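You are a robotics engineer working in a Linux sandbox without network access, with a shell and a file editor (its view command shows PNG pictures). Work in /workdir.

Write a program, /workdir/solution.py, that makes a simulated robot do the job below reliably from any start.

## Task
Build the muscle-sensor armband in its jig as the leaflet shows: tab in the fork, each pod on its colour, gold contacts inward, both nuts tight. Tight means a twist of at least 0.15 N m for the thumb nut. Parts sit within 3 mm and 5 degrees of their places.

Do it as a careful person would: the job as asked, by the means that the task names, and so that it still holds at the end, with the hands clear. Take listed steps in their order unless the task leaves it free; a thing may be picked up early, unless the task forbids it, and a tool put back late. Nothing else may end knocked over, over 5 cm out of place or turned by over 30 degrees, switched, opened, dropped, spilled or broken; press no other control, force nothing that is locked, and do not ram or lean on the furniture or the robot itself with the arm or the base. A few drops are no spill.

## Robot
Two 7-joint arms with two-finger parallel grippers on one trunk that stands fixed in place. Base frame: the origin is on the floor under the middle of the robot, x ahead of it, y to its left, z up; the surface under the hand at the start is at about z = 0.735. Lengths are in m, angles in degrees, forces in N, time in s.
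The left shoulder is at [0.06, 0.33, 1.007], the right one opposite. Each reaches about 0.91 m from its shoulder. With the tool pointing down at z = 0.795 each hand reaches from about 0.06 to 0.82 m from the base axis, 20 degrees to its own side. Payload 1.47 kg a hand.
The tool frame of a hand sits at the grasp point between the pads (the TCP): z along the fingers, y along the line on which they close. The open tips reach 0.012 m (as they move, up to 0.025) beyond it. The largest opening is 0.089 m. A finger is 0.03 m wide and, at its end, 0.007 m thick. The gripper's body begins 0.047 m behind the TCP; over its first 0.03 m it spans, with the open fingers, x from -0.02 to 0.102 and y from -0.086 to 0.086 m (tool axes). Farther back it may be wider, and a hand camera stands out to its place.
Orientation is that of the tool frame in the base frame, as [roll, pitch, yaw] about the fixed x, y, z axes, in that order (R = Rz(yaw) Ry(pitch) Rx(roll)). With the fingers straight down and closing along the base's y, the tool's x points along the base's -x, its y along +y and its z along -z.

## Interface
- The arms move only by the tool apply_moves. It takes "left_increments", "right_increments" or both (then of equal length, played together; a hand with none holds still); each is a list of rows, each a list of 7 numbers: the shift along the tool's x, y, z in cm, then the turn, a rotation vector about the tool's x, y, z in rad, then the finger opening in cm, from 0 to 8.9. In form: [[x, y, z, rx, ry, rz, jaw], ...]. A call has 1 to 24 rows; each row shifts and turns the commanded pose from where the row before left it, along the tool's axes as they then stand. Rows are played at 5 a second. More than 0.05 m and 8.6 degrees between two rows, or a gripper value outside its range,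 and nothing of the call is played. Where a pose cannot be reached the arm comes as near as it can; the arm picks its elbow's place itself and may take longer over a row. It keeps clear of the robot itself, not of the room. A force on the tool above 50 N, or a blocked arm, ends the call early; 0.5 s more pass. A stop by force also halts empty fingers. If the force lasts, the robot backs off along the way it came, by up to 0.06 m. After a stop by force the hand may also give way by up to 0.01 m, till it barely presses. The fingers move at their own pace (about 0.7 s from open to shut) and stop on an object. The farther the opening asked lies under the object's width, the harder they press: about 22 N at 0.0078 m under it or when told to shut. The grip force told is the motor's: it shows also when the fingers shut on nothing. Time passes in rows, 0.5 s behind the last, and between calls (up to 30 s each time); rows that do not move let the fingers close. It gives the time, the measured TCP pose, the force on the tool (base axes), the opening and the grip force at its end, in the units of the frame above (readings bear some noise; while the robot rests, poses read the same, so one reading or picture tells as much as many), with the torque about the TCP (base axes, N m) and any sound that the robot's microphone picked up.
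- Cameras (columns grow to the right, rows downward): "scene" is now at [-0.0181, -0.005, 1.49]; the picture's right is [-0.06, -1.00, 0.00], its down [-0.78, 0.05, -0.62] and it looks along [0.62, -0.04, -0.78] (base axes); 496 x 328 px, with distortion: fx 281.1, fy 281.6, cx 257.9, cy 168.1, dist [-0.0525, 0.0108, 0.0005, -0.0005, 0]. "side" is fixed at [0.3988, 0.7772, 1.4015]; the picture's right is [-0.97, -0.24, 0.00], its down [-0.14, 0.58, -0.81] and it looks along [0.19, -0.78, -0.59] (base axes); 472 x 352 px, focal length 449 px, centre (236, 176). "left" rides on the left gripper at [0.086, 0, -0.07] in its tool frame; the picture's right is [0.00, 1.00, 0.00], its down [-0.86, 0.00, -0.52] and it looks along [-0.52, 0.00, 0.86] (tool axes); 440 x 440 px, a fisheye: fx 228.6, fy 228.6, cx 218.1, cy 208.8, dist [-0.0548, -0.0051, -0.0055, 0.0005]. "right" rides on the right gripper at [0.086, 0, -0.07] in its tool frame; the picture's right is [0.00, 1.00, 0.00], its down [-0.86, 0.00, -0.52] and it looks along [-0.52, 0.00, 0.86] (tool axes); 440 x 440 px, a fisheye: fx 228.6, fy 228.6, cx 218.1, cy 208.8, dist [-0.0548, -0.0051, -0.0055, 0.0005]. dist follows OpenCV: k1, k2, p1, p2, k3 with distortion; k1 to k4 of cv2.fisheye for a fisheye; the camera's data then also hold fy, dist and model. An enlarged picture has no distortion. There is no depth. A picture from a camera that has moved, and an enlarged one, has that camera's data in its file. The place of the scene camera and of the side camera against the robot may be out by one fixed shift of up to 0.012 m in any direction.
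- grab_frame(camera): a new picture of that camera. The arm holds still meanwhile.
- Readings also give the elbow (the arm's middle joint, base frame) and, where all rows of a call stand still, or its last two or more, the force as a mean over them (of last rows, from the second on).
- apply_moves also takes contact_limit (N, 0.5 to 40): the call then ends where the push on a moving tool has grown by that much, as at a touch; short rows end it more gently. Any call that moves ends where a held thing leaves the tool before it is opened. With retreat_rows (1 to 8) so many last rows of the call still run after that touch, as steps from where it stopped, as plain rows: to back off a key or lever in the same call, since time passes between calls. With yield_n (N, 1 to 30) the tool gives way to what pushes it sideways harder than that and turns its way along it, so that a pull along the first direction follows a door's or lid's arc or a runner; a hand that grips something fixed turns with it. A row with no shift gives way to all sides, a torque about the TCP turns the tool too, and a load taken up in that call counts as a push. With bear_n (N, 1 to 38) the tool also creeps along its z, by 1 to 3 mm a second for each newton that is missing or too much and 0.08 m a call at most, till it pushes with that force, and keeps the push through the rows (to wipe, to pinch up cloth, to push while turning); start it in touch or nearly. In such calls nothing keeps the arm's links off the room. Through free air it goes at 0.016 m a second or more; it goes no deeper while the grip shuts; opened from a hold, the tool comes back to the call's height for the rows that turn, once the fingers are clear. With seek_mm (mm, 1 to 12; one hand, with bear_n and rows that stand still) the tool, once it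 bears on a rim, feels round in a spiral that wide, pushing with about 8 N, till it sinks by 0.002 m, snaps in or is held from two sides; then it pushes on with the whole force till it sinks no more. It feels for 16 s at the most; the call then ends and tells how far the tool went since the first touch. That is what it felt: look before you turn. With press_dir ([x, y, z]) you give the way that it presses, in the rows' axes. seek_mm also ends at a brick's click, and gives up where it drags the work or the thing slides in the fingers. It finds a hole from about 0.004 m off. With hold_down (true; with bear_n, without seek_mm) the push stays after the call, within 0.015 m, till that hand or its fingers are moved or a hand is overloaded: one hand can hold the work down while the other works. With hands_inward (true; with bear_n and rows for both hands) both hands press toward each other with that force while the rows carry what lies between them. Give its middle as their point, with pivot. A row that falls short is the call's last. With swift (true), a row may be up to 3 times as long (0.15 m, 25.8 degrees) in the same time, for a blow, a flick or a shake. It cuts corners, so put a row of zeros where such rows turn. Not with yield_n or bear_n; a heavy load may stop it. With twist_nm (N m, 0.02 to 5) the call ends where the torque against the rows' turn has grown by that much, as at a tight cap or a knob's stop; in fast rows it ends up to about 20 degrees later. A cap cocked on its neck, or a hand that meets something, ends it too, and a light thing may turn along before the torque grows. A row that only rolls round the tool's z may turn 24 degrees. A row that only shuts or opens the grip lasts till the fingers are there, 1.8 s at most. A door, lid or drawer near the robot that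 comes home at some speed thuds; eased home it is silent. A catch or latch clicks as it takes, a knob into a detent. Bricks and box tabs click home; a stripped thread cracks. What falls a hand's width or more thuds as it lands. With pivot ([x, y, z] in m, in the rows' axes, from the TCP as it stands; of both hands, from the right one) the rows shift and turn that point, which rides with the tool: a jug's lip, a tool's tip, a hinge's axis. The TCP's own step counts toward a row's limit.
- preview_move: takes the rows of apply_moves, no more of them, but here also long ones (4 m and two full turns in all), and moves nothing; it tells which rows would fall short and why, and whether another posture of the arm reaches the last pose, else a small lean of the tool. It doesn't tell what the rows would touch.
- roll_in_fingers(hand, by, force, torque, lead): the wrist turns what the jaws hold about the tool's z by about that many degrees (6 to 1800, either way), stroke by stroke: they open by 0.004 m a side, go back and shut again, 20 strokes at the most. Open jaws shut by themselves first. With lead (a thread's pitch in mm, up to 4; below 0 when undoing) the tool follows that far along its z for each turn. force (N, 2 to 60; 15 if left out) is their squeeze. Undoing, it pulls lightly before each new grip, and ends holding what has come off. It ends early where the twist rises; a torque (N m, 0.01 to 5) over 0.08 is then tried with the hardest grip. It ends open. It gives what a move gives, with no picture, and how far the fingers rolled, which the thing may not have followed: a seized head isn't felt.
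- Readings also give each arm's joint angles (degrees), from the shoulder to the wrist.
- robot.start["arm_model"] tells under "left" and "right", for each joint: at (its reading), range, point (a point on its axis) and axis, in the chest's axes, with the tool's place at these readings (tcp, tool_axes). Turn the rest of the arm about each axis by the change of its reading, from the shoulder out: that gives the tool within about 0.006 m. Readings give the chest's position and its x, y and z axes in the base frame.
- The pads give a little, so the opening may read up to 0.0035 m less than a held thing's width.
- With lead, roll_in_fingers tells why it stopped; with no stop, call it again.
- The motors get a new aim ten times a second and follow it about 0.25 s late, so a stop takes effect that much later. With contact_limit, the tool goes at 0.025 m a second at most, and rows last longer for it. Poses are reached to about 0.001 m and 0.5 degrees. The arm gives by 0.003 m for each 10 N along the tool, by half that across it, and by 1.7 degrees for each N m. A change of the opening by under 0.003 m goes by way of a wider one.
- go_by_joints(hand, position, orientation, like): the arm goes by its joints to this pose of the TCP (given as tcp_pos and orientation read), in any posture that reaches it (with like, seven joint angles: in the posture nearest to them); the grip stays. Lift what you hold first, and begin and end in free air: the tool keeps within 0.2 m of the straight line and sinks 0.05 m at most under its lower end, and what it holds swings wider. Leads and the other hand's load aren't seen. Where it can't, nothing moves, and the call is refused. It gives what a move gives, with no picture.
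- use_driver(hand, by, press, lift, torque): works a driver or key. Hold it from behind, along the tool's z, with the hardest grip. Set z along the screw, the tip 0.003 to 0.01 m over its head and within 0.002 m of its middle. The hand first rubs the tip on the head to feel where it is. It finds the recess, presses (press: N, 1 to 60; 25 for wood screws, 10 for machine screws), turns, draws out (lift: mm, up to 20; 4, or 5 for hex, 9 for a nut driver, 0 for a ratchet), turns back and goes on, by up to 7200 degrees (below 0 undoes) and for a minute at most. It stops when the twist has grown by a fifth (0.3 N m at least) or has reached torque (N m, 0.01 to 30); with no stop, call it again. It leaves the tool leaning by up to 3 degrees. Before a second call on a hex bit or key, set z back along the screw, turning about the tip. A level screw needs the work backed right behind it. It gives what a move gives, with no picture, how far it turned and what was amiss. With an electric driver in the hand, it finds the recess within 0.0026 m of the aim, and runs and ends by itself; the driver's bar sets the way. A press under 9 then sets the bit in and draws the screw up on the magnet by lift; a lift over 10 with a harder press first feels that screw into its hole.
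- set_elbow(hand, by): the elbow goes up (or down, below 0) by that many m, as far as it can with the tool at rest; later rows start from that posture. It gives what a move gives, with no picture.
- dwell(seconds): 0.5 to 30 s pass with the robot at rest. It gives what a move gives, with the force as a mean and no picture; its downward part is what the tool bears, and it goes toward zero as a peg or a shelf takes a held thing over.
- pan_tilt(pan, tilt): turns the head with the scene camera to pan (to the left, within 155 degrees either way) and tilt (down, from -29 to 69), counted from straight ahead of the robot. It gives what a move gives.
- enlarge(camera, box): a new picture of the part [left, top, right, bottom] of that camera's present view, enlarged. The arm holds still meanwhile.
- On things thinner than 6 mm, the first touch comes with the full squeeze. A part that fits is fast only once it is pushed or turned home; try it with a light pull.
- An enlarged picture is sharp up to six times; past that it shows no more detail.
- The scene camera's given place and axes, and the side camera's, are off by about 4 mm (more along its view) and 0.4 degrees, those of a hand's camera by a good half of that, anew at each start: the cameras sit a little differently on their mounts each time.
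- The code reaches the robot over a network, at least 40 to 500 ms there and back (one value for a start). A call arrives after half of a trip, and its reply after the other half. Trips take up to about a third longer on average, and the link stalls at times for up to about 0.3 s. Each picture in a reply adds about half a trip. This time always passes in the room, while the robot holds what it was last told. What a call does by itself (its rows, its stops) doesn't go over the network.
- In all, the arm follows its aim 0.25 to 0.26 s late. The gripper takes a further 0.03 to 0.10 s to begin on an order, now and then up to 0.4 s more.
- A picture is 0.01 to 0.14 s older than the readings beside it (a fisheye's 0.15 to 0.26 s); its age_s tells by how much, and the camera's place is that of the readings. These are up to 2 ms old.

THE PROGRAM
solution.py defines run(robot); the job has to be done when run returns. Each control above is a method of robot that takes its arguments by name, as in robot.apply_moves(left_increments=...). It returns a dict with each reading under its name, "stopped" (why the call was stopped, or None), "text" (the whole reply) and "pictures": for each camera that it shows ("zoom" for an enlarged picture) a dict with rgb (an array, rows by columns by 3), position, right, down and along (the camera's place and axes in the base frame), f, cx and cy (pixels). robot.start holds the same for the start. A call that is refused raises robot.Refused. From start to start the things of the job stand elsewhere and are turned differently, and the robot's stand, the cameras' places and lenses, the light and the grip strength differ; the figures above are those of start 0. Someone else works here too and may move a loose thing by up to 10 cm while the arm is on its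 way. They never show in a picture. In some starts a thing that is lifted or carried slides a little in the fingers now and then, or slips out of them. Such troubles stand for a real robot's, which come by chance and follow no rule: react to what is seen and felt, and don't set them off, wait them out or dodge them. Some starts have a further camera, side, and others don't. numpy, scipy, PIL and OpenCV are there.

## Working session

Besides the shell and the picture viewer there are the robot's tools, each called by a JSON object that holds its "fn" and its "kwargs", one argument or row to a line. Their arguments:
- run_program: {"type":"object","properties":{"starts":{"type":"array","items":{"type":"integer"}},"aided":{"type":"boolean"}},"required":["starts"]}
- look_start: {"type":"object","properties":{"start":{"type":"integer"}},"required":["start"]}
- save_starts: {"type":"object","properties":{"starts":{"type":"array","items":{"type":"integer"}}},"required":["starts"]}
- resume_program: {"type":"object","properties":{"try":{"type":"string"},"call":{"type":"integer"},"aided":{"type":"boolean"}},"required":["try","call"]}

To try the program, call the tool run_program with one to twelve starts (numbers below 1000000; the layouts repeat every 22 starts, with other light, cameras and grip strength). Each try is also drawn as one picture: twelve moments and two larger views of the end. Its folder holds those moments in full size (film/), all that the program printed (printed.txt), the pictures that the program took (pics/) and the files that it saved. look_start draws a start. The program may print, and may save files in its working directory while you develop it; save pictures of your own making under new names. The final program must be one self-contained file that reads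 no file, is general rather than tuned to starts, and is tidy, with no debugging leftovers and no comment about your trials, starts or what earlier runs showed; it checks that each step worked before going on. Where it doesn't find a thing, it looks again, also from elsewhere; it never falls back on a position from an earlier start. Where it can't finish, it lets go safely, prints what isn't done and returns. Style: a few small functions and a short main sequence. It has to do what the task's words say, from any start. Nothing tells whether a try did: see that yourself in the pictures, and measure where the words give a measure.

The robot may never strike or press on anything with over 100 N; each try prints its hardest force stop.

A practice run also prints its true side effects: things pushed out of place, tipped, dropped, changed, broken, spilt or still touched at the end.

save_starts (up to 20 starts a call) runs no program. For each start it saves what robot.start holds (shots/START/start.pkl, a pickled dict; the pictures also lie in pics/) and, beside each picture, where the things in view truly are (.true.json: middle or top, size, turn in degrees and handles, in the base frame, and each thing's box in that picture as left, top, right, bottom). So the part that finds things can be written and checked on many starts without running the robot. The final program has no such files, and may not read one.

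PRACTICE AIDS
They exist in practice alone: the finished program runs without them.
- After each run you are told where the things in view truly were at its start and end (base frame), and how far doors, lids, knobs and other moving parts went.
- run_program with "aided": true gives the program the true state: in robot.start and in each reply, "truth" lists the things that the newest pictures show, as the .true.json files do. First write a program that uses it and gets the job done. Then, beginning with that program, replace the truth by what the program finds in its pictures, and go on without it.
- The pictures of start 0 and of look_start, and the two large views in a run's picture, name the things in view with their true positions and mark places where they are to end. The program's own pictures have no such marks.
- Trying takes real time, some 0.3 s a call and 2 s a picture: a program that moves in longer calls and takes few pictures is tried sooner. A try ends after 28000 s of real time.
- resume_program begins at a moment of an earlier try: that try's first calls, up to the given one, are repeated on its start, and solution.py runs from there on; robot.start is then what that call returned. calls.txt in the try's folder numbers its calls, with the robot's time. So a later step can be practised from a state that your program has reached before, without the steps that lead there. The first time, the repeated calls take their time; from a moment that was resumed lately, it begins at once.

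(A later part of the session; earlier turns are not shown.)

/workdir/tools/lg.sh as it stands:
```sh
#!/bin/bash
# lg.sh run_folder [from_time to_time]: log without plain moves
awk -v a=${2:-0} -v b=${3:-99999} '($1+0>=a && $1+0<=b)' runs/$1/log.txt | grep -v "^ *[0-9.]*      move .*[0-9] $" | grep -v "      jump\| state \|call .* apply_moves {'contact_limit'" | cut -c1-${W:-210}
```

```bash
cd /workdir; cat src/e_task.py
```

```text
# ---------------------------------------------------------------- planning

def effort(cell, arm, T, gap, cloud, floor, lean, pivot, bound):
    """What a pose of the hand costs, and that pose leaned outward as far as the arm's reach needs."""
    if bound < 0:
        return np.inf, None
    axis, boxes = unit(np.cross(T[:3, 3] - arm.shoulder, Z)), hand_boxes(gap)
    for degrees in (d for d in (0, 1, 2, 3, 4, 5, 7, 9, 13, 17, 22) if d <= lean):
        P = turned(T, about(axis, degrees), pivot)
        if min(arm.spare(P), arm.spare(raised(P, min(0.06, cell.floor + AIR - pivot[2])))) > 0:
            tilt, (mm, turning) = angle(P[:3, 2], -Z), distance(arm.aim, P)
            cost = tilt / 8 + degrees + degrees ** 3 / 60 + mm / 300 + turning / 150
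            room = clearance(boxes, P, cloud) if cost < bound and tilt < 65 and lowest(boxes, P) > floor + 0.001 else 0
            if room > 0.0003:
                cost += 0.012 / (room + 0.0005) + 100 * (0.02 - clearance(boxes, P, cell.clutter))
                q = arm.posture(P) if cost < bound else None
                if q is not None and arm.posture(hover(cell, arm, P @ pose(-0.07 * Z), boxes)) is not None:
                    return cost + max(0, abs(q[6]) - 2.4) * 10, P
            break
    return np.inf, None


def best_goal(cell, arm, part, grip, goals, bound=np.inf):
    """The cheapest goal for a part held in this grip: its cost, the goal and the hand's pose there."""
    best, cloud = (bound, None, None), cell.cloud(part)
    askew = part.screwed and (angle(grip.pose[:3, 2], -Z) > 4 or np.linalg.norm(grip.pose[:2, 3]) > 0.003)
    for goal in goals:
        if goal.cost < best[0] and not (askew and goal.seat):
            cost, T = effort(cell, arm, goal.pose @ grip.pose, grip.width + 0.005, cloud, cell.floor, goal.lean,
                             goal.pose[:3, 3], best[0] - goal.cost)
            if goal.cost + cost < best[0]:
                best = goal.cost + cost, goal, T
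    return best


def plan(cell, part, goals):
    """The way (arm, grip and the hand's pose) that takes the part to one of the goals most easily."""
    cloud, floor, best = cell.cloud(), part.cloud[:, 2].min(), (np.inf, None)
    cheapest = min(goal.cost for goal in goals)
    grips = [(angle((part.pose @ grip.pose)[:3, 2], -Z), grip) for grip in part.grips]
    grips = [grip for tilt, grip in sorted(grips, key=lambda g: g[0] / 8 + g[1].cost) if tilt < 65]
    for grip, arm in itertools.product(grips, cell.arms):
        cost, T = effort(cell, arm, part.pose @ grip.pose, grip.width + 0.011, cloud, floor, 22, part.middle,
                         best[0] - grip.cost - cheapest)
        if T is not None:
            rest, goal, _ = best_goal(cell, arm, part, grip, goals, best[0] - cost - grip.cost)
            if goal is not None:
                best = grip.cost + cost + rest, (arm, grip, T)
    return best[1]


def seat_goals(cell, part):
    return [Goal(T, 0, part.lean, True) for T in cell.seats(part)]


def spare_place(cell, part):
    """A free patch of the table, away from its edge and within reach of both hands."""
    grid, table = table_map(cell.overview, 'table')
    free = np.uint8(cv2.blur(table, (3, 3)) > 0.5)
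    u, v = np.round((cell.cloud(part)[:, :2] - grid[0, 0, :2]) / 0.004).astype(int).T
    free[v.clip(0, len(free) - 1), u.clip(0, free.shape[1] - 1)] = free[:, 0] = 0
    room = cv2.distanceTransform(free, cv2.DIST_L2, 5) * 0.004 - part.shape.radius
    room = np.minimum(room, np.linalg.norm(grid - cell.jig.middle, axis=2) - 0.1 - part.shape.radius)
    off = np.linalg.norm((grid[..., :2] - [0.5, cell.jig.middle[1] / 2]) * [1.5, 0.5], axis=2)
    return grid.reshape(-1, 3)[(6 * np.minimum(room, 0.04) - off).argmax()]


def spare_goals(cell, part):
    """Poses on the spare place: upright if that can be, else with the top toward the robot. A nut is
    so low that tilted fingers may have to let it go just above the table."""
    poses = resting(part.shape, spare_place(cell, part), cell.floor, part.rests, range(0, 360, 45))
    return [Goal(raised(T, drop), 50 + 0.6 * angle(T[:3, 2], Z) + angle(T[:3, 2], -X) / 5 + 1500 * drop, 0, False)
            for drop in ((0, 0.0065, 0.011) if part.screwed else (0, 0.003)) for T in poses]


def gap_between(a, b):
    return cKDTree(a[:, :2]).query(b[::3, :2])[0].min()


def next_job(cell, part):
    """What to move next, where to and how: what stands by the jig or on the part, then the part
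    itself, then what keeps the hands from these."""
    base = carry(cell.jig.pose, np.r_[disc(20, 0), disc(65, 0, sides=40), rect(16, 17, 0, y=-72.5)] / 1000)
    others = [p for p in cell.parts if p is not part and not p.done and p.pose is not None]
    first = [p for p in others if gap_between(base, p.cloud) < 0.025 and not (p.screwed and part.screwed)
             or gap_between(part.cloud, p.cloud) < 0.003 and p.small and p.middle[2] > part.pose[2, 3] + 0.004]
    wanted = [*sorted(first, key=lambda p: p.middle[0]), part]
    for mover in wanted + [p for p in others if any(gap_between(w.cloud, p.cloud) < 0.05 for w in wanted)]:
        goals = seat_goals(cell, part) * (mover is part) + spare_goals(cell, mover)
        way = plan(cell, mover, goals)
        if way:
            return mover, goals, way
    cell.confirm(part)
    raise Trouble(f'no grip on the {part.name} is free')


# ---------------------------------------------------------------- handling

def hover(cell, arm, T, boxes):
    """The pose above this one in which the boxes pass over everything on the table."""
    return arm.within_reach(raised(T, max(0, cell.floor + AIR - lowest(boxes, T))))


def approach(cell, arm, grip, T):
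    """Takes a hand to above a pose, ready to grip there."""
    cell.go(arm, hover(cell, arm, T @ pose(-0.07 * Z), hand_boxes(grip.width)))
    arm.jaw = grip.width + 0.011


def pick(cell, part, goals):
    """Grips the part. Returns the arm and its grip."""
    way = plan(cell, part, goals)
    if way is None:
        raise Trouble(f'no grip on the {part.name} is free')
    arm, grip, T = way
    approach(cell, *way)
    arm.move(arm.within_reach(T @ pose(-0.05 * Z)), step=0.01)
    arm.correct()
    if not arm.move(T, step=0.004, contact_limit=5):
        raise Trouble(f'the hand met something on its way to the {part.name}')
    arm.set_jaw(0)
    check_hold(arm, part, grip)
    return arm, grip


def load_box(part, hand):
    points = carry(inv(hand), part.shape.cloud)
    return np.array([np.c_[points.min(0), points.max(0)]])


def check_hold(arm, part, grip):
    if not (arm.holds_something() and -0.004 < arm.read('finger_gap') - grip.width < 0.003):
        raise Trouble(f'the {part.name} is not in the fingers')


def measure(cell, arm, part, grip):
    """The grip as the hand's camera shows it, for the part may have slid in the fingers."""
    tool, shape, blockers = arm.pose, part.shape, cell.blockers(part)
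    part.pose, play = tool @ inv(grip.pose), slack([4, 1.5, 4], [0.5, 3, 0.5], tool[:3, :3])
    views = [arm.look(part.surroundings(0.008))]
    guesses = [pose(slid * tool[:3, 2]) @ turned(part.pose, about(tool[:3, 1], a), carry(tool, 0.018 * Z))
               for a in range(-30, 31, 5) for slid in (0, 0.006)]
    match = locate(views, shape, guesses, 0.008, play, blockers, also=[part.pose])
    check_hold(arm, part, grip)
    if match.grade < POOR:
        raise Trouble(f'the {part.name} has moved too far in the fingers')
    held = inv(tool) @ way_round(views, shape, match, shape.flips[:1], play, blockers, 6).pose
    centred = pose(-(held @ grip.pose)[1, 3] * Y) @ held
    part.pose = tool @ centred
    return grip._replace(pose=inv(centred))


def bring(cell, arm, part, grip, goals):
    """Carries the part to above the best goal that it can reach. Returns that goal, the hand's
    pose in it and the grip."""
    lifted = raised(arm.aim, 0.015)
    arm.move(lifted, hover(cell, arm, lifted, load_box(part, grip.pose)), step=0.015)
    for trip in range(5):
        arm.load = part, inv(grip.pose)
        check_hold(arm, part, grip)
        _, goal, T = best_goal(cell, arm, part, grip, goals)
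        if goal is None:
            raise Trouble(f'the {part.name} cannot be set down as it is held')
        above = hover(cell, arm, T, load_box(part, grip.pose))
        if trip and max(distance(arm.aim, above)) < 15:
            arm.move(above)
            return goal, T, grip
        arm.travel(above, cell.cloud(part), load_box(part, grip.pose))
        grip = measure(cell, arm, part, grip)
    raise Trouble(f'the {part.name} does not get to its place')


def lower(arm, T, entry):
    """Goes down from so high above a pose to that pose, or to a touch. Tells how far it sank."""
    start = raised(T, entry)
    if arm.move(raised(arm.aim, max(0, (start - arm.aim)[2, 3])), start, step=0.004, contact_limit=4):
        arm.correct()
        arm.move(start, raised(T, -0.002), step=0.001, contact_limit=4)
    return (start - arm.pose)[2, 3]


def feel_round(arm):
    """Lets a nut that bears on the tip of its stud feel for it in a spiral. Tells how far it sank."""
    before = arm.pose
    arm.move(arm.aim, bear_n=4, seek_mm=4)
    arm.aim = arm.pose
    return (before - arm.pose)[2, 3]


def push_home(arm, part, T):
    """Presses a part that has caught on its seat farther down; a nut is only put to its thread."""
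    left = (arm.pose - T)[2, 3]
    if left > 0.0012:
        arm.move(raised(arm.aim, -left - 0.003), step=0.001, contact_limit=4 if part.screwed else 12)


def insert(arm, part, grip, T):
    """Feels for the seat, tap by tap where it is then most likely to be. Tells whether the part went in."""
    def catches(spot):
        return 1 / (1 + (np.linalg.norm(spots - spot, axis=1) / 0.0015) ** 6)
    spots = np.mgrid[-4:4.1:0.25, -4:4.1:0.25, :1].reshape(3, -1).T / 1000
    chance = np.exp(-(np.linalg.norm(spots, axis=1) / 0.0018) ** 2)
    for _ in range(7):
        sunk = lower(arm, pose(max(spots, key=lambda spot: chance @ catches(spot))) @ T, part.entry)
        if part.screwed and 0.001 < sunk < 0.0057:
            sunk += feel_round(arm)
        check_hold(arm, part, grip)
        if sunk < 0.001:
            break
        if sunk > 0.0057:
            push_home(arm, part, T)
            if part.screwed or (arm.pose - T)[2, 3] < part.entry - 0.0075:
                return True
        chance *= 1 - 0.9 * catches((arm.pose - T)[:3, 3] * [1, 1, 0])
    return False


def set_down(cell, arm, part, grip, goals):
    """Takes the held part to the best goal that it can reach, and returns that goal."""
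    for _ in range(3):
        goal, T, grip = bring(cell, arm, part, grip, goals)
        if insert(arm, part, grip, T) if goal.seat else lower(arm, T, 0.008) > 0.002:
            arm.load = None
            return goal
    raise Trouble(f'the {part.name} does not go down into its place')


def tighten(arm):
    """Turns the nut between the fingers till it resists. Tells whether it did."""
    for _ in range(8):
        reason = arm.link('roll_in_fingers', hand=arm.name, by=1800, force=15, torque=0.25, lead=0.8)['stopped']
        if reason:
            break
    arm.jaw, arm.aim = arm.read('finger_gap'), arm.pose
    return 'twist' in (reason or '')


def let_go(cell, arm):
    """Opens the fingers a little and takes the hand up."""
    if arm.read('grasp_force') > 5:
        arm.set_jaw(arm.read('finger_gap') + 0.005)
    back = arm.within_reach(arm.aim @ pose(-0.04 * Z))
    arm.move(back, hover(cell, arm, back @ pose(-0.03 * Z), hand_boxes(arm.jaw)), step=0.015)


def transfer(cell, part, goals, way):
    """Takes a part to the best of the goals, or works it home if it has caught on its seat already,
    and looks at how it then stands."""
    approach(cell, *way)
    if not cell.inspect(way[0], part):
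        raise Trouble(f'the {part.name} is no longer there')
    caught = [goal for goal in goals if goal.seat and part.sits_at(goal.pose, 0.007)]
    part.done = not part.screwed and any(part.sits_at(goal.pose) for goal in caught)
    if part.done:
        return
    if caught and (part.screwed or part.pushes < 2):
        arm, grip = pick(cell, part, caught)
        goal, part.pushes = caught[0], part.pushes + 1
        push_home(arm, part, goal.pose @ grip.pose)
    else:
        arm, grip = pick(cell, part, goals)
        goal, part.pushes = set_down(cell, arm, part, grip, goals), 0
    fast = goal.seat and (not part.screwed or tighten(arm))
    let_go(cell, arm)
    part.pose = goal.pose
    part.done = cell.inspect(arm, part) and fast and any(map(part.sits_at, cell.seats(part)))


def put_away(cell, arm):
    """After trouble: puts what a hand still holds down on a free patch of the table."""
    (part, held), arm.load = arm.load, None
    if arm.holds_something():
        boxes = np.array([*hand_boxes(arm.read('finger_gap')), *load_box(part, inv(held))])
        T = pose(spare_place(cell, part) - arm.aim[:3, :3] @ held[:3, 3], arm.aim[:3, :3])
        with suppress(Trouble):
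            arm.move(hover(cell, arm, arm.aim, boxes), step=0.015)
            arm.travel(hover(cell, arm, T, boxes), cell.cloud(part), boxes[-1:])
        arm.move(raised(arm.aim, cell.floor - lowest(boxes[:-1], arm.aim)), step=0.002, contact_limit=3)
    part.pose = arm.pose @ held
    part.lose()


def clear_hands(cell):
    """Empties both hands and takes them out of the way, as far as that can be done."""
    for arm in cell.arms:
        if arm.load:
            with suppress(Trouble):
                put_away(cell, arm)
        if max(distance(arm.pose, arm.home)) > 15:
            with suppress(Trouble):
                let_go(cell, arm)
                cell.park(arm)


def attempt(step, cell, *arguments):
    """Does a step and tells whether it went through. If not, it clears the hands for another go."""
    try:
        step(cell, *arguments)
        return True
    except Exception as trouble:
        print(f'A step failed: {trouble}.')
        clear_hands(cell)
        return False


def advance(cell, part):
    """Takes the part, or something that is in its way, one move farther."""
    cell.find_parts(part)
    if part.pose is None:
        raise Trouble(f'the {part.name} is not to be found')
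    transfer(cell, *next_job(cell, part))


def assemble(cell, part):
    """Works on a part till it is seen in its place. Tells whether it is."""
    for _ in range(16):
        if not part.done and part.misses < 3:
            attempt(advance, cell, part)
    return part.done


def run(robot):
    cell = Cell(robot)
    ready = any(attempt(Cell.set_up, cell, pan, tilt) for pan, tilt in ((6, 49), (0, 52), (12, 46)))
    built = ready and all(assemble(cell, part) for part in cell.parts)
    clear_hands(cell)
    print('The armband is built.' if built else f'Not done: {", ".join(p.name for p in cell.parts if not p.done)}.')
```

```bash
cd /workdir; cat src/b_vision.py; cat dev/hook.py; cat dev/x10.py
```

```text
# ---------------------------------------------------------------- seeing

def sample(image, uv):
    uv = uv.astype('f4')
    return cv2.remap(image, uv[..., 0], uv[..., 1], cv2.INTER_LINEAR, borderMode=cv2.BORDER_REPLICATE)


def tints(rgb):
    rgb = rgb.astype('f4') + 10
    return np.log(np.stack([rgb[..., 0] / rgb[..., 1], rgb[..., 2] / rgb[..., 1], rgb.mean(-1)], -1))


def table_tint(camera, rgb):
    """The table's tint in a picture, and how much brightness may count: little if it shows no table."""
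    tint = tints(rgb[::4, ::4]).reshape(-1, 3)
    table = tint[np.abs(tint[:, :2] - TABLE_TINT).max(1) < 0.15]
    if len(table) > len(tint) / 10:
        camera.cast = np.median(table[:, :2], 0)
        return np.float32([*camera.cast, np.median(table[:, 2]), 2.5])
    return np.float32([*camera.cast, np.median(tint[:, 2]) - 0.2, 0.8])


def likeness(rgb, table):
    """How well each pixel fits each of the COLOURS: 1 for the one that it fits best."""
    weights = np.float32([6, 6, table[3]])
    known, tint = np.float32(list(COLOURS.values())) * weights, (tints(rgb) - table[:3]) * weights
    cost = np.minimum(*((known[:, k] ** 2).sum(1) - 2 * tint @ known[:, k].T for k in (0, 1)))
    return np.exp((cost.min(-1, keepdims=True) - cost) / 2)


class View:
    """A picture without distortion; its camera's mount corrects the pose that the robot told."""

    def __init__(self, camera, told, f, centre, rgb, hands=(), table=None):
        self.camera, self.told, self.f, self.centre, self.rgb = camera, told, f, np.array(centre), rgb
        self.hands, self.tone = hands, np.sqrt(rgb.astype('f4') + 8)
        self.table = table_tint(camera, rgb) if table is None else table

    @property
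    def pose(self):
        return self.told @ self.camera.mount

    def project(self, points):
        d = carry(inv(self.pose), points)
        return self.centre + self.f * d[..., :2] / np.maximum(d[..., 2:], 1e-3)

    def scale(self, point):
        """Pixels to the metre at this point."""
        return self.f / carry(inv(self.pose), point)[2]

    def holds(self, uv, border=2):
        return ((uv > border) & (uv < np.array(self.rgb.shape[1::-1]) - 1 - border)).all(-1)

    def crop(self, point, radius, scale):
        k, half = min(1, scale / self.scale(point)), int(radius * min(scale, self.scale(point))) + 4
        shift = half - k * self.project(point)
        size = int(2 * half / k) + 9
        corner = np.round(self.project(point)) - size // 2
        rgb = cv2.getRectSubPix(self.rgb, (size | 1, size | 1), tuple(corner + size // 2))
        rgb = cv2.GaussianBlur(rgb, (0, 0), 0.45 / k) if k < 0.8 else rgb
        rgb = cv2.warpAffine(rgb, np.c_[k * np.eye(2), shift + k * corner], (2 * half + 1, 2 * half + 1))
        return View(self.camera, self.told, k * self.f, k * self.centre + shift, rgb, self.hands, self.table)

    def colours(self, uv):
        return likeness(sample(self.rgb, uv), self.table)

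    def outline(self, shape, T, blockers=()):
        """What should show of a shape: edge points with their pixel places, normals and lengths
        (mm); spots with their pixel places, colours and weights; and the share that is in sight."""
        eye, scale, blockers = self.pose[:3, 3], self.scale(T[:3, 3]), [*blockers, *self.hands]
        E, S = shape.seen(carry(inv(T), eye), scale)
        P, Q = carry(T, E[:, :3]), carry(T, S[:, :3])
        uv, st = self.project(P), self.project(Q)
        along = self.project(P + E[:, 3:6] @ T[:3, :3].T) - uv
        length = np.linalg.norm(along, axis=1) * 1000 / scale
        area = shape.pitch ** 2 * (unit(eye - Q) * (S[:, 3:6] @ T[:3, :3].T)).sum(1)
        i, k = self.holds(uv) & ~hidden(P, eye, blockers), self.holds(st) & ~hidden(Q, eye, blockers)
        edges = E[i, :3], uv[i], unit(along[i])[:, ::-1] * [1, -1], length[i]
        return edges, (st[k], S[k, 6].astype(int), area[k]), i.mean() if i.any() else 0

    def nearest_edges(self, uv, normal, reach):
        """How far along each normal the picture has an edge, and how clear it is (0 to 1)."""
        blur, k = max(0.7, reach / 5), np.arange(-reach - 2, reach + 3)
        line, side = uv[:, None] + k[:, None] * normal[:, None], normal[:, None, ::-1] * [1, -1]
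        tone = cv2.GaussianBlur(self.tone, (0, 0), blur)
        profile = sum(sample(tone, line + a * side) for a in (-blur, 0, blur)) / 3
        g = np.linalg.norm(profile[:, 2:] - profile[:, :-2], axis=2) * max(blur, 1.2)
        a, b, c, k = g[:, :-2], g[:, 1:-1], g[:, 2:], k[2:-2]
        peak = np.where((b >= a) & (b > c), b, 0)
        best = np.arange(len(uv)), (np.sqrt(peak) * np.exp(-(k / reach) ** 2)).argmax(1)
        fine = np.clip(0.5 * (a - c)[best] / np.minimum((a - 2 * b + c)[best], -1e-6), -1, 1)
        return k[best[1]] + fine, np.clip(peak[best] / 0.5, 0, 1)


def slide(view, shape, guesses, radius):
    """Slides each guessed pose over the picture to where edges and colours agree best. Yields how
    well they agree, and the ray from the camera to the shape's middle."""
    middle = carry(guesses[0], shape.middle)
    view = view.crop(middle, 1.5 * shape.radius + radius, np.clip(34 / shape.radius, 700, 2000))
    tone, n = cv2.GaussianBlur(view.tone, (0, 0), 0.7), int(radius * view.scale(middle)) + 1
    gv, gu = np.gradient(tone, axis=(0, 1))
    maps = [np.linalg.norm(gu * np.cos(a) + gv * np.sin(a), axis=2) for a in np.arange(8, dtype='f4') * np.pi / 8]
    maps = [np.clip((maps[k] - 0.8 * maps[k - 4]) / 0.35, 0, 1) for k in range(8)]
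    maps = [(e + cv2.dilate(e, np.ones((3, 3)))) / 2 for e in maps] + [*likeness(view.rgb, view.table).transpose(2, 0, 1)]
    maps = [np.pad(layer - 0.4, n) for layer in maps]
    windows = sliding_window_view(np.float32(maps), (2 * n + 1, 2 * n + 1), (1, 2))
    for T in guesses:
        (_, uv, normal, length), (st, colour, area), _ = view.outline(shape, T)
        way = np.round(np.arctan2(normal[:, 1], normal[:, 0]) * 8 / np.pi).astype(int) % 8
        u, v = np.round(np.r_[uv, st]).astype(int).T
        merit = np.tensordot(np.float32(np.r_[length, area]), windows[np.r_[way, 8 + colour], v, u], 1)
        pixel = view.project(carry(T, shape.middle)) + np.unravel_index(merit.argmax(), merit.shape)[::-1] - n
        yield merit.max(), unit(view.pose[:3, :3] @ np.r_[pixel - view.centre, view.f])


def meeting_point(eyes, rays, near):
    """Where rays meet; one ray alone meets the level of the given point."""
    across = [np.eye(3) - np.outer(ray, ray) for ray in rays] + [np.outer(Z, Z) / 500]
    return np.linalg.solve(sum(across), sum(A @ p for A, p in zip(across, [*eyes, near])))


def slack(mm, degrees, R=np.eye(3)):
    """How far a pose may be off along and about each of three axes."""
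    return block_diag(R * mm / 1000, R * np.radians(degrees))


ON_FLOOR, UNEVEN, ANYHOW = slack([20, 20, 0.1], [0.01, 0.01, 10]), slack([10, 10, 3], [2, 2, 10]), slack(10, 10)
CERTAIN, SURE, FAIR, POOR = 0.8, 0.72, 0.5, 0.3


def fit(views, shape, T, play, blockers=(), mount_play=np.zeros((6, 6)), reaches=(2.5, 1.5, 0.8, 0.5)):
    """Brings the shape's edges onto those of the pictures, sought within ever smaller reaches (mm).
    The camera's mount may be given some play too."""
    play, moved, camera = block_diag(play, mount_play), np.zeros(12), views[0].camera
    for reach in reaches:
        middle, rows = carry(T, shape.middle), []
        for view in views:
            points, uv, normal, length = view.outline(shape, T, blockers)[0]
            if len(uv):
                scale, eye, P = view.scale(middle), view.pose, carry(T, points)
                pixels = max(2, round(reach * scale / 1000))
                off, clear = view.nearest_edges(uv, normal, pixels)
                d = carry(inv(eye), P)
                g = view.f * np.c_[normal, -(normal * d[:, :2]).sum(1) / d[:, 2]] / d[:, 2:]
                w = g @ eye[:3, :3].T
                rows.append(np.c_[w, np.cross(P - middle, w), -g, -np.cross(d, g), off,
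                                  clear * length / 2, np.full(len(uv), pixels / 3)])
        if not rows:
            break
        rows, step = np.concatenate(rows), np.zeros(12)
        J, (off, weight, width) = rows[:, :12] @ play, rows[:, 12:].T
        for _ in range(6):
            w = weight / (1 + ((J @ step - off) / width) ** 2) ** 2
            step = np.linalg.solve(J.T @ (J * w[:, None]) + np.eye(12), J.T @ (w * off) - moved)
        moved, step = moved + step, play @ step
        T = pose(step[:3]) @ turned(T, turn(step[3:6]), middle)
        camera.mount = camera.mount @ pose(step[6:9], turn(step[9:]))
    return T


def judge(view, shape, T, blockers=()):
    """How well a pose explains the picture: a merit to compare poses by, and a grade from 0 to 1."""
    (_, uv, normal, length), (st, colour, area), share = view.outline(shape, T, blockers)
    if share < 0.1 or not len(st):
        return 0, 0
    width = max(1.2, view.scale(T[:3, 3]) * 0.0004)
    off, clear = view.nearest_edges(uv, normal, round(2 * width))
    edge = clear * np.exp(-(off / width) ** 2)
    tint = view.colours(st[None])[0, np.arange(len(st)), colour]
    own = area * (colour == list(COLOURS).index(shape.colour)) + 1e-9
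    grade = np.average(edge, weights=length) * np.average(tint, weights=own) ** 0.5 * min(1, share / 0.45)
    return length @ (edge - 0.5) + area @ (tint - 0.4), grade


Match = namedtuple('Match', 'pose merit grade')


def worth(match):
    return min(match.merit, match.merit * match.grade)


def best_match(views, shape, starts, play, blockers=()):
    """The best of the fits from these poses."""
    fits = (fit(views, shape, T, play, blockers) for T in starts)
    return max((Match(T, *np.mean([judge(view, shape, T, blockers) for view in views], 0)) for T in fits), key=worth)


def locate(views, shape, guesses, radius, play, blockers=(), tries=4, also=()):
    """The best match within a radius of the guesses, or right at one of the further poses."""
    slid, starts = zip(guesses, *(slide(view, shape, guesses, radius) for view in views)), list(also)
    spread = play[:3, :3] @ play[:3, :3].T
    follow = spread @ inv(spread + 5e-7 * np.eye(3))
    for T, *hits in sorted(slid, key=lambda row: -sum(merit for merit, _ in row[1:]))[:tries]:
        middle = carry(T, shape.middle)
        met = meeting_point([view.pose[:3, 3] for view in views], [ray for _, ray in hits], middle)
        starts.append(pose(follow @ np.clip(met - middle, -3 * radius, 3 * radius)) @ T)
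    return best_match(views, shape, starts, play, blockers)


def align(views, shape, T, play, blockers):
    """Fits a shape's pose and the mount of the camera to its views from several sides."""
    camera, shift, step = views[0].camera, play[:3, :3], np.zeros(6)
    guesses = [raised(T, height) for height in (-0.007, 0, 0.007)]
    seen = [locate([view], shape, guesses, 0.025, slack([20, 20, 10], [0.2, 0.2, 1]), blockers).pose for view in views]
    off = np.concatenate([(P - T)[:3, 3] for P in seen]) * 1000
    J = np.concatenate([np.c_[1000 * shift, -3 * view.pose[:3, :3]] for view in views])
    for width in (50, 10, 5, 2, 2):
        weight = 1 / (1 + ((J @ step - off) / width) ** 2)
        step = np.linalg.solve(J.T @ (J * weight[:, None]) + np.eye(6), J.T @ (weight * off))
    camera.mount = camera.mount @ pose(0.003 * step[3:])
    return fit(views, shape, pose(shift @ step[:3]) @ T, play, blockers, slack(2, 0.1), (3, 2, 2, 1.5, 1, 0.8, 0.5, 0.5))


def way_round(views, shape, match, flips, play, blockers, lead=2):
    """The match fitted once more, or one of its flips if that has a clear lead in merit."""
    others = [best_match(views, shape, [match.pose @ flip], play, blockers) for flip in flips]
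    starts = [match.pose, *(other.pose @ flip for other, flip in zip(others, flips))]
    match = max(match, best_match(views, shape, starts, play, blockers), key=worth)
    other = max(others, key=worth, default=match)
    return other if other.merit > match.merit + lead and other.grade > match.grade else match


def tipped(shape, T):
    """The poses that tip a shape a little to all sides."""
    return [turned(T, turn(0.005 / shape.radius * np.array(tip)), carry(T, shape.middle))
            for tip in itertools.product((0, -1, 1, -2, 2), (0, -1, 1, -2, 2), (0, -1, 1))]


def tumbled(shape, T):
    """Poses of all orientations about a shape's middle."""
    return [pose(carry(T, shape.middle) - R @ shape.middle, R) for R in Rotation.random(500, random_state=0).as_matrix()]


def recognise(views, shape, expected, guesses, blockers):
    """The match for a shape that should be in an expected pose, but may lie otherwise or lean on something."""
    match, good = locate(views, shape, guesses, 0.02, UNEVEN, blockers, also=expected), SURE if shape.flips else FAIR
    for vary, anew in ((tipped, True), (tumbled if shape.flips else tipped, False), (tipped, False), (None, False)):
        match = way_round(views, shape, match, shape.flips, UNEVEN, blockers)
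        if match.grade > good or vary is None:
            return match
        guesses = vary(shape, expected[0] if anew else match.pose)
        match = locate(views, shape, guesses, 0.025, ANYHOW, blockers, 6, [match.pose])


def stitch(camera, pictures, hands=()):
    """One view from enlarged pictures that a camera took from one place."""
    first = pictures[0]
    f, boxes = first['f'], []
    for p in pictures:
        boxes.append((np.array([[0, 0], p['rgb'].shape[1::-1]]) - [p['cx'], p['cy']]) * f / p['f'])
    low = np.min(boxes, (0, 1))
    size = np.round(np.max(boxes, (0, 1)) - low).astype(int)
    rgb, filled = np.zeros((*size[::-1], 3), 'f4'), np.zeros(size[::-1], bool)
    for p, box in zip(pictures, boxes):
        M = np.c_[np.eye(2) * f / p['f'], box[0] - low]
        tile = cv2.warpAffine(np.float32(p['rgb']) + 1, M, size, borderMode=cv2.BORDER_REPLICATE)
        inside = cv2.warpAffine(np.ones(p['rgb'].shape[:2], 'u1'), M, size, flags=cv2.INTER_NEAREST) > 0
        gain = np.median(rgb[inside & filled] / tile[inside & filled]) if (inside & filled).any() else 1
        rgb[~filled] = gain * tile[~filled]
        filled |= inside
    return View(camera, picture_pose(first), f, -low, rgb - 1, hands)


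def picture_pose(picture):
    axes = np.array([picture['right'], picture['down'], picture['along']]).T
    return pose(picture['position'], Rotation.from_matrix(axes).as_matrix())


def table_map(view, colour, height=0):
    """A grid over the table, and how much of the colour the view shows at each of its points."""
    grid = np.stack(np.meshgrid(np.arange(0.25, 1, 0.004), np.arange(-0.55, 0.7, 0.004), TABLE + height), -1)[:, :, 0]
    uv = view.project(grid)
    return grid, view.colours(uv)[..., list(COLOURS).index(colour)] * view.holds(uv)


def likely_places(view, shape):
    """The places where the shape's colour gathers in a patch or band of its size, best first."""
    grid, colour = table_map(view, shape.colour, shape.spots[:, 2].mean())
    own = shape.spots[shape.spots[:, 6] == list(COLOURS).index(shape.colour)]
    low, high = np.percentile(np.linalg.norm(own[:, :2], axis=1), (0, 90)) / 0.004
    r = np.hypot(*np.mgrid[-32:33, -32:33])
    inside, outside = (r > low - 2) & (r < high), (r > high + 2) & (r < high + 6) | (r < low - 4)
    heat = cv2.filter2D(colour, -1, inside / inside.sum() - 0.8 * outside / outside.sum())
    for _ in range(40):
        if heat.max() < 0.22:
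            return
        place = grid.reshape(-1, 3)[heat.argmax()]
        heat[np.abs(grid - place).max(2) < max(0.022, shape.radius / 2)] = 0
        yield place


def level(view, T, height):
    """A pose set upright and moved along the line of sight to a height."""
    eye, ray = view.pose[:3, 3], (T - view.pose)[:3, 3]
    return pose(eye + ray * (height - eye[2]) / ray[2], turn(np.arctan2(T[1, 0], T[0, 0]) * Z))


def resting(shape, place, floor, rests, yaws):
    """The poses in which a shape may rest with its middle over a place."""
    poses = []
    for rest, yaw in itertools.product(rests, yaws):
        R = about(Z, yaw) @ rest
        poses.append(pose([*(place - R @ shape.middle)[:2], floor - (shape.cloud @ R[2]).min()], R))
    return poses


# ================================================================ DEV HOOK (not in the final file)
import time as _time, pickle as _pickle, sys as _sys, traceback as _tb
np.set_printoptions(suppress=True, precision=1, linewidth=220)
_log = open('log.txt', 'w'); _S = dict(n=0, link=None, t0=_time.time(), truth=[])
def LOG(*a):
    t = _S['link'].now['time_s'] if _S['link'] else 0
    print('%6.1f' % t, *a, file=_log, flush=True)
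def fmt(T):
    if T is None: return 'None'
    return '(%.1f %.1f %.1f|yaw %.1f tilt %.1f)' % (*(T[:3, 3] * 1000), np.degrees(np.arctan2(T[1, 0], T[0, 0])), min(angle(T[:3, 2], Z), angle(T[:3, 2], -Z)))
def diff(A, B):
    return 'd%s r%s' % ((A - B)[:3, 3] * 1000, np.degrees(rotvec(A[:3, :3] @ B[:3, :3].T)))
def wrap(owner, name):
    def deco(new):
        old = getattr(owner, name) if owner else globals()[name]
        def f(*a, **k): return new(old, *a, **k)
        setattr(owner, name, f) if owner else globals().__setitem__(name, f)
    return deco
def overlay(view, items, tag): return save(picture(view, items, 1), tag)
def picture(view, items, scale):
    im = cv2.resize((255 * (np.clip(view.rgb, 0, 255) / 255.) ** 0.8).astype('u1'), None, fx=scale, fy=scale, interpolation=cv2.INTER_CUBIC)
    for it in items:
        (_, uv, _, _), _, _ = view.outline(*it)
        for u in np.round((uv + 0.5) * scale - 0.5).astype(int): im[u[1]:u[1] + 2, u[0]:u[0] + 2] = (255, 0, 255)
    return im
def save(im, tag):
    _S['n'] += 1
    cv2.imwrite('o%03d_%s.jpg' % (_S['n'], tag.replace(' ', '')), im[..., ::-1], [1, 88])
    return 'o%03d' % _S['n']
@wrap(Link, '__call__')
def _(old, self, control, **k):
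    _S['link'] = self; _S['calls'] = _S.get('calls', 0) + 1
    if _time.time() - _S['t0'] > REAL_LIMIT: raise RuntimeError('dev time limit')
    try: r = old(self, control, **k)
    except Trouble as e: _S['calls'] -= 1; LOG('   REFUSED', e, {a: b for a, b in k.items() if 'incr' not in a}); raise
    if r.get('truth'): _S['truth'] = r['truth']
    if control in ('roll_in_fingers',) or r['stopped']:
        LOG('   call', _S['calls'], control, {a: b for a, b in k.items() if 'incr' not in a}, 'stopped:', r['stopped'], '|', ' / '.join(l for l in r['text'].split('\n') if not l.startswith(('left_', 'right_', 'chest', 'head', 'time'))))
    return r
@wrap(Arm, 'move')
def _(old, self, *path, **k):
    r = old(self, *path, **k)
    LOG('     move', _S['calls'], self.name, len(path), k, fmt(self.pose), diff(self.pose, path[-1]), 'F', self.read('force'), 'gap %.1f' % (self.read('finger_gap') * 1000), self.read('grasp_force'), 'ey %.2f q3 %.0f q7 %.0f' % (self.read('elbow')[1], self.read('joint angles')[2], self.read('joint angles')[6]), '' if r else 'STOP')
    return r
@wrap(Arm, 'jump')
def _(old, self, T):
    r = old(self, T); LOG('     jump', _S['calls'], self.name, fmt(T), diff(self.pose, T), 'elbow', self.read('elbow'), r); return r
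@wrap(None, 'locate')
def _(old, views, shape, guesses, radius, play, blockers=(), tries=4, also=()):
    r = old(views, shape, guesses, radius, play, blockers, tries, also)
    _S['last'] = views, shape, r, blockers, guesses
    _S.setdefault('all', []).append((r, guesses, list(also))); del _S['all'][:-8]
    return r
@wrap(None, 'way_round')
def _(old, views, shape, match, flips, play, blockers, *a):
    r = old(views, shape, match, flips, play, blockers, *a)
    if distance(r.pose, match.pose)[1] > 90: _S['all'].append((r, None, None)); LOG('   flipped', shape.colour, '%.2f %.0f -> %.2f %.0f' % (match.grade, match.merit, r.grade, r.merit))
    _S['last'] = views, shape, r, blockers, None
    return r
def keep(tag, T=None):
    views, shape, (T1, merit, grade), blockers, guesses = _S['last']
    T = T1 if T is None else T
    ims = [picture(v, [(shape, T, blockers)], 1) for v in views]
    h = max(i.shape[0] for i in ims)
    name = save(np.hstack([np.pad(i, ((0, h - i.shape[0]), (0, 0), (0, 0))) for i in ims]), tag)
    if KEEP: _pickle.dump(dict(views=[dict(told=v.told, f=v.f, centre=v.centre, hands=v.hands, table=v.table, rgb=np.clip(v.rgb, 0, 255).astype('u1')) for v in views], mount=views[0].camera.mount, cast=views[0].camera.cast, T=T, blockers=blockers, guesses=_S['all'][0][1], also=_S['all'][0][2], tag=tag, colour=shape.colour), open(name + '.pkl', 'wb'))
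    return '%s %s %s' % (name, ' '.join('g%.2f m%.0f' % (r[2], r[1]) for r, *_ in _S['all']), fmt(T))
def true_near(part, T):
    kind = 'sensor pod' if 'pod' in part.name and 'ring' not in part.name else 'thumb nut' if 'nut' in part.name else part.name
    m = carry(T, part.shape.middle); c = [t for t in _S['truth'] if t.get('name') == kind and 'centre' in t]
    if not c: return ''
    t = min(c, key=lambda t: np.linalg.norm(np.array(t['centre']) - m))
    return 'truth-mid %s tilt %s yaw %s' % ((np.array(t['centre']) - m) * 1000, t.get('tilt'), t.get('yaw'))
@wrap(Cell, 'inspect')
def _(old, self, arm, part):
    before = part.pose; _S['all'] = []; t = _time.time()
    r = old(self, arm, part)
    LOG('  inspect', part.name, r, keep('inspect_' + part.name), diff(_S['last'][2][0], before), true_near(part, _S['last'][2][0]), 'real %.0f' % (_time.time() - t))
    return r
@wrap(None, 'measure')
def _(old, cell, arm, part, grip):
    _S['last'] = None; _S['all'] = []
    try:
        r = old(cell, arm, part, grip)
    finally:
        if _S['last']: LOG('  measure', part.name, keep('held_' + part.name), 'in tool', diff(inv(arm.pose) @ _S['last'][2][0], inv(grip.pose)), true_near(part, _S['last'][2][0]))
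    return r
def dump(cell):
    things = [cell.jig, cell.leaflet, *cell.parts]
    start = {k: v for k, v in cell.link.robot.start.items() if k != 'truth'} if 'start' not in _S else _S['start']
    start = dict(start, pictures={k: dict(p, rgb=np.zeros(p['rgb'].shape[:2], bool)) for k, p in start['pictures'].items()})
    _pickle.dump(dict(calls=_S['calls'], start=start, now={k: v for k, v in cell.link.now.items() if k != 'pictures'}, things=[(t.pose, t.grade, t.done, t.last_at, t.not_at, t.pushes) for t in things], casts=[c.cast for c in (cell.head, *(a.camera for a in cell.arms))],
        arms=[(a.aim, a.jaw, a.camera.mount) for a in cell.arms], rest=(cell.head.mount, cell.head_pose, cell.floor, cell.wall, cell.clutter)), open('state_%04d.pkl' % _S['calls'], 'wb'))
def restore(robot, path):
    d = _pickle.load(open(path, 'rb')); _S['calls'] = d['calls']; _S['start'] = d['start']
    class R: start = d['start']
    cell = Cell(R); cell.link.robot = robot; cell.link.now.update(d['now']); _S['link'] = cell.link
    for t, v in zip([cell.jig, cell.leaflet, *cell.parts], d['things']): t.pose, t.grade, t.done, t.last_at, t.not_at, t.pushes = (*v, 0)[:6]
    for c, v in zip((cell.head, *(a.camera for a in cell.arms)), d.get('casts', ())): c.cast = v
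    for a, v in zip(cell.arms, d['arms']): a.aim, a.jaw, a.camera.mount = v
    cell.head.mount, cell.head_pose, cell.floor, cell.wall, cell.clutter = d['rest']
    return cell
@wrap(Cell, 'survey')
def _(old, self):
    dump(self); LOG('state', _S['calls'])
    before = {p.name: p.pose for p in self.parts}; t = _time.time()
    old(self)
    LOG('survey', overlay(self.overview, [(t.shape, t.pose) for t in self.known()], 'survey'), 'real %.0f' % (_time.time() - t), 'total %.0f cpu %.0f rss %.0f' % (_time.time() - _S['t0'], _time.process_time(), __import__('resource').getrusage(0).ru_maxrss / 1000))
    for p in self.parts:
        if p.pose is not before[p.name] or p.pose is None: LOG('  found', p.name, '%.2f' % p.grade, fmt(p.pose))
@wrap(Cell, 'calibrate')
def _(old, self, arm, *a):
    views = []; look = arm.look
    arm.look = lambda *b: views.append(look(*b)) or views[-1]
    try: old(self, arm, *a)
    finally:
        del arm.look
        m = arm.camera.mount
        LOG('calibrate', arm.name, fmt(self.jig.pose), 'mount', m[:3, 3] * 1000, np.degrees(rotvec(m[:3, :3])).round(2).tolist(), [(overlay(v, [(self.jig.shape, self.jig.pose)], 'cal'), '%.2f' % judge(v, self.jig.shape, self.jig.pose)[1]) for v in views], 'leaflet', fmt(self.leaflet.pose))
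        if KEEP: _pickle.dump([dict(told=v.told, f=v.f, centre=v.centre, rgb=v.rgb.astype('u1'), mount=m, J=self.jig.pose) for v in views], open('cal_%s.pkl' % arm.name, 'wb'))
@wrap(None, 'plan')
def _(old, cell, part, goals):
    t = _time.time(); r = old(cell, part, goals)
    LOG('  plan', part.name, r and (r[0].name, fmt(r[1].pose), r[1].width, fmt(r[2])), 'real %.1f' % (_time.time() - t))
    return r
@wrap(None, 'lower')
def _(old, *a):
    r = old(*a); LOG('  lower: sunk %.1f left %.1f' % (r * 1000, (a[2] - r) * 1000), diff(a[0].pose, a[1])); return r
@wrap(None, 'transfer')
def _(old, cell, part, goals, way):
    LOG('TRANSFER', part.name, 'seat' if goals[0].seat else 'aside', fmt(part.pose))
    try: old(cell, part, goals, way)
    except Trouble as e:
        LOG('TROUBLE', e); raise
    LOG('RESULT', part.name, 'done' if part.done else 'not seated', fmt(part.pose))
@wrap(None, 'run')
def _(old, robot):
    try: old(robot)
    except Exception: LOG(_tb.format_exc()); raise
    LOG('END real %.0f' % (_time.time() - _S['t0']))
@wrap(Cell, 'seek')
def _(old, self, part):
    LOG('SEEK', part.name, part.grade, fmt(part.pose), part.last_at)
    try: return old(self, part)
    finally: LOG('  sought', '%.2f' % part.grade, fmt(part.pose))
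@wrap(None, 'push_home')
def _(old, arm, part, T):
    old(arm, part, T); LOG('  pushed: left %.1f' % ((arm.pose - T)[2, 3] * 1000))
@wrap(None, 'clear_hands')
def _(old, cell):
    import sys; e = sys.exc_info()[1]
    LOG('CLEAR', e)
    if e is not None and not isinstance(e, Trouble): LOG('BUG', _tb.format_exc())
    old(cell)
KEEP = True; REAL_LIMIT = 9000
@wrap(None, 'feel_round')
def _(old, arm):
    r = old(arm); LOG('  felt: sunk %.1f' % (r * 1000)); return r
def run(robot):
    t = robot.start['time_s']
    path, names = {926: ('025_start10/state_0408', ['white pod']), 680: ('025_start11/state_0312', ['red pod', 'black pod', 'white pod']), 1583: ('025_start16/state_0676', ['second nut'])}[min((926, 680, 1583), key=lambda k: abs(k - t))]
    cell = restore(robot, f'/workdir/runs/{path}.pkl'); cell.link.now.update(robot.start)
    for part in cell.parts:
        if part.name in names: print(part.name, assemble(cell, part))
    clear_hands(cell); LOG('END real %.0f' % (_time.time() - _S['t0']))
```

```bash
cd /workdir; ls runs/026_start11 | head -50; wc -l runs/026_start11/log.txt; tail -3 runs/026_start11/log.txt; W=170 tools/lg.sh 026_start11 1400 99999 | wc
```

```text
calls.txt
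film.png
log.txt
o001_survey.jpg
o002.pkl
o002_inspect_redpod.jpg
o003.pkl
o003_held_redpod.jpg
o004.pkl
o004_inspect_redpod.jpg
o005_survey.jpg
o006.pkl
o006_inspect_redpod.jpg
o007.pkl
o007_held_redpod.jpg
o008.pkl
o008_inspect_redpod.jpg
o009_survey.jpg
o010.pkl
o010_inspect_redpod.jpg
o011.pkl
o011_held_redpod.jpg
o012.pkl
o012_inspect_redpod.jpg
o013_survey.jpg
o014.pkl
o014_inspect_redpod.jpg
o015_survey.jpg
o016.pkl
o016_inspect_redpod.jpg
o017.pkl
o017_inspect_redpod.jpg
o018.pkl
o018_held_redpod.jpg
o019.pkl
o019_inspect_redpod.jpg
o020_survey.jpg
o021_survey.jpg
o022_survey.jpg
o023_survey.jpg
o024_survey.jpg
o025_survey.jpg
o026.pkl
o026_inspect_redpod.jpg
o027.pkl
o027_held_redpod.jpg
o028.pkl
o028_inspect_redpod.jpg
o029_survey.jpg
o030.pkl
767 runs/026_start11/log.txt
2446.7      move 1102 left 2 {'step': 0.015} (618.5 171.0 934.3|yaw -71.9 tilt 1.7) d[-0.1 -0.1  0. ] r[ 0.   0.1 -0.2] F [-0.6, -0.1, 0.2] gap 22.2 0.0 ey 0.28 q3 2 q7 -54 
2448.9      jump 1103 left (270.0 450.0 1020.0|yaw 0.0 tilt 0.0) d[ 0.3 -0.2  0. ] r[-0.2  0.  -0.1] elbow [-0.1005, 0.2419, 1.2407] True
2448.9 END real 2941
    180    3379   19612
```

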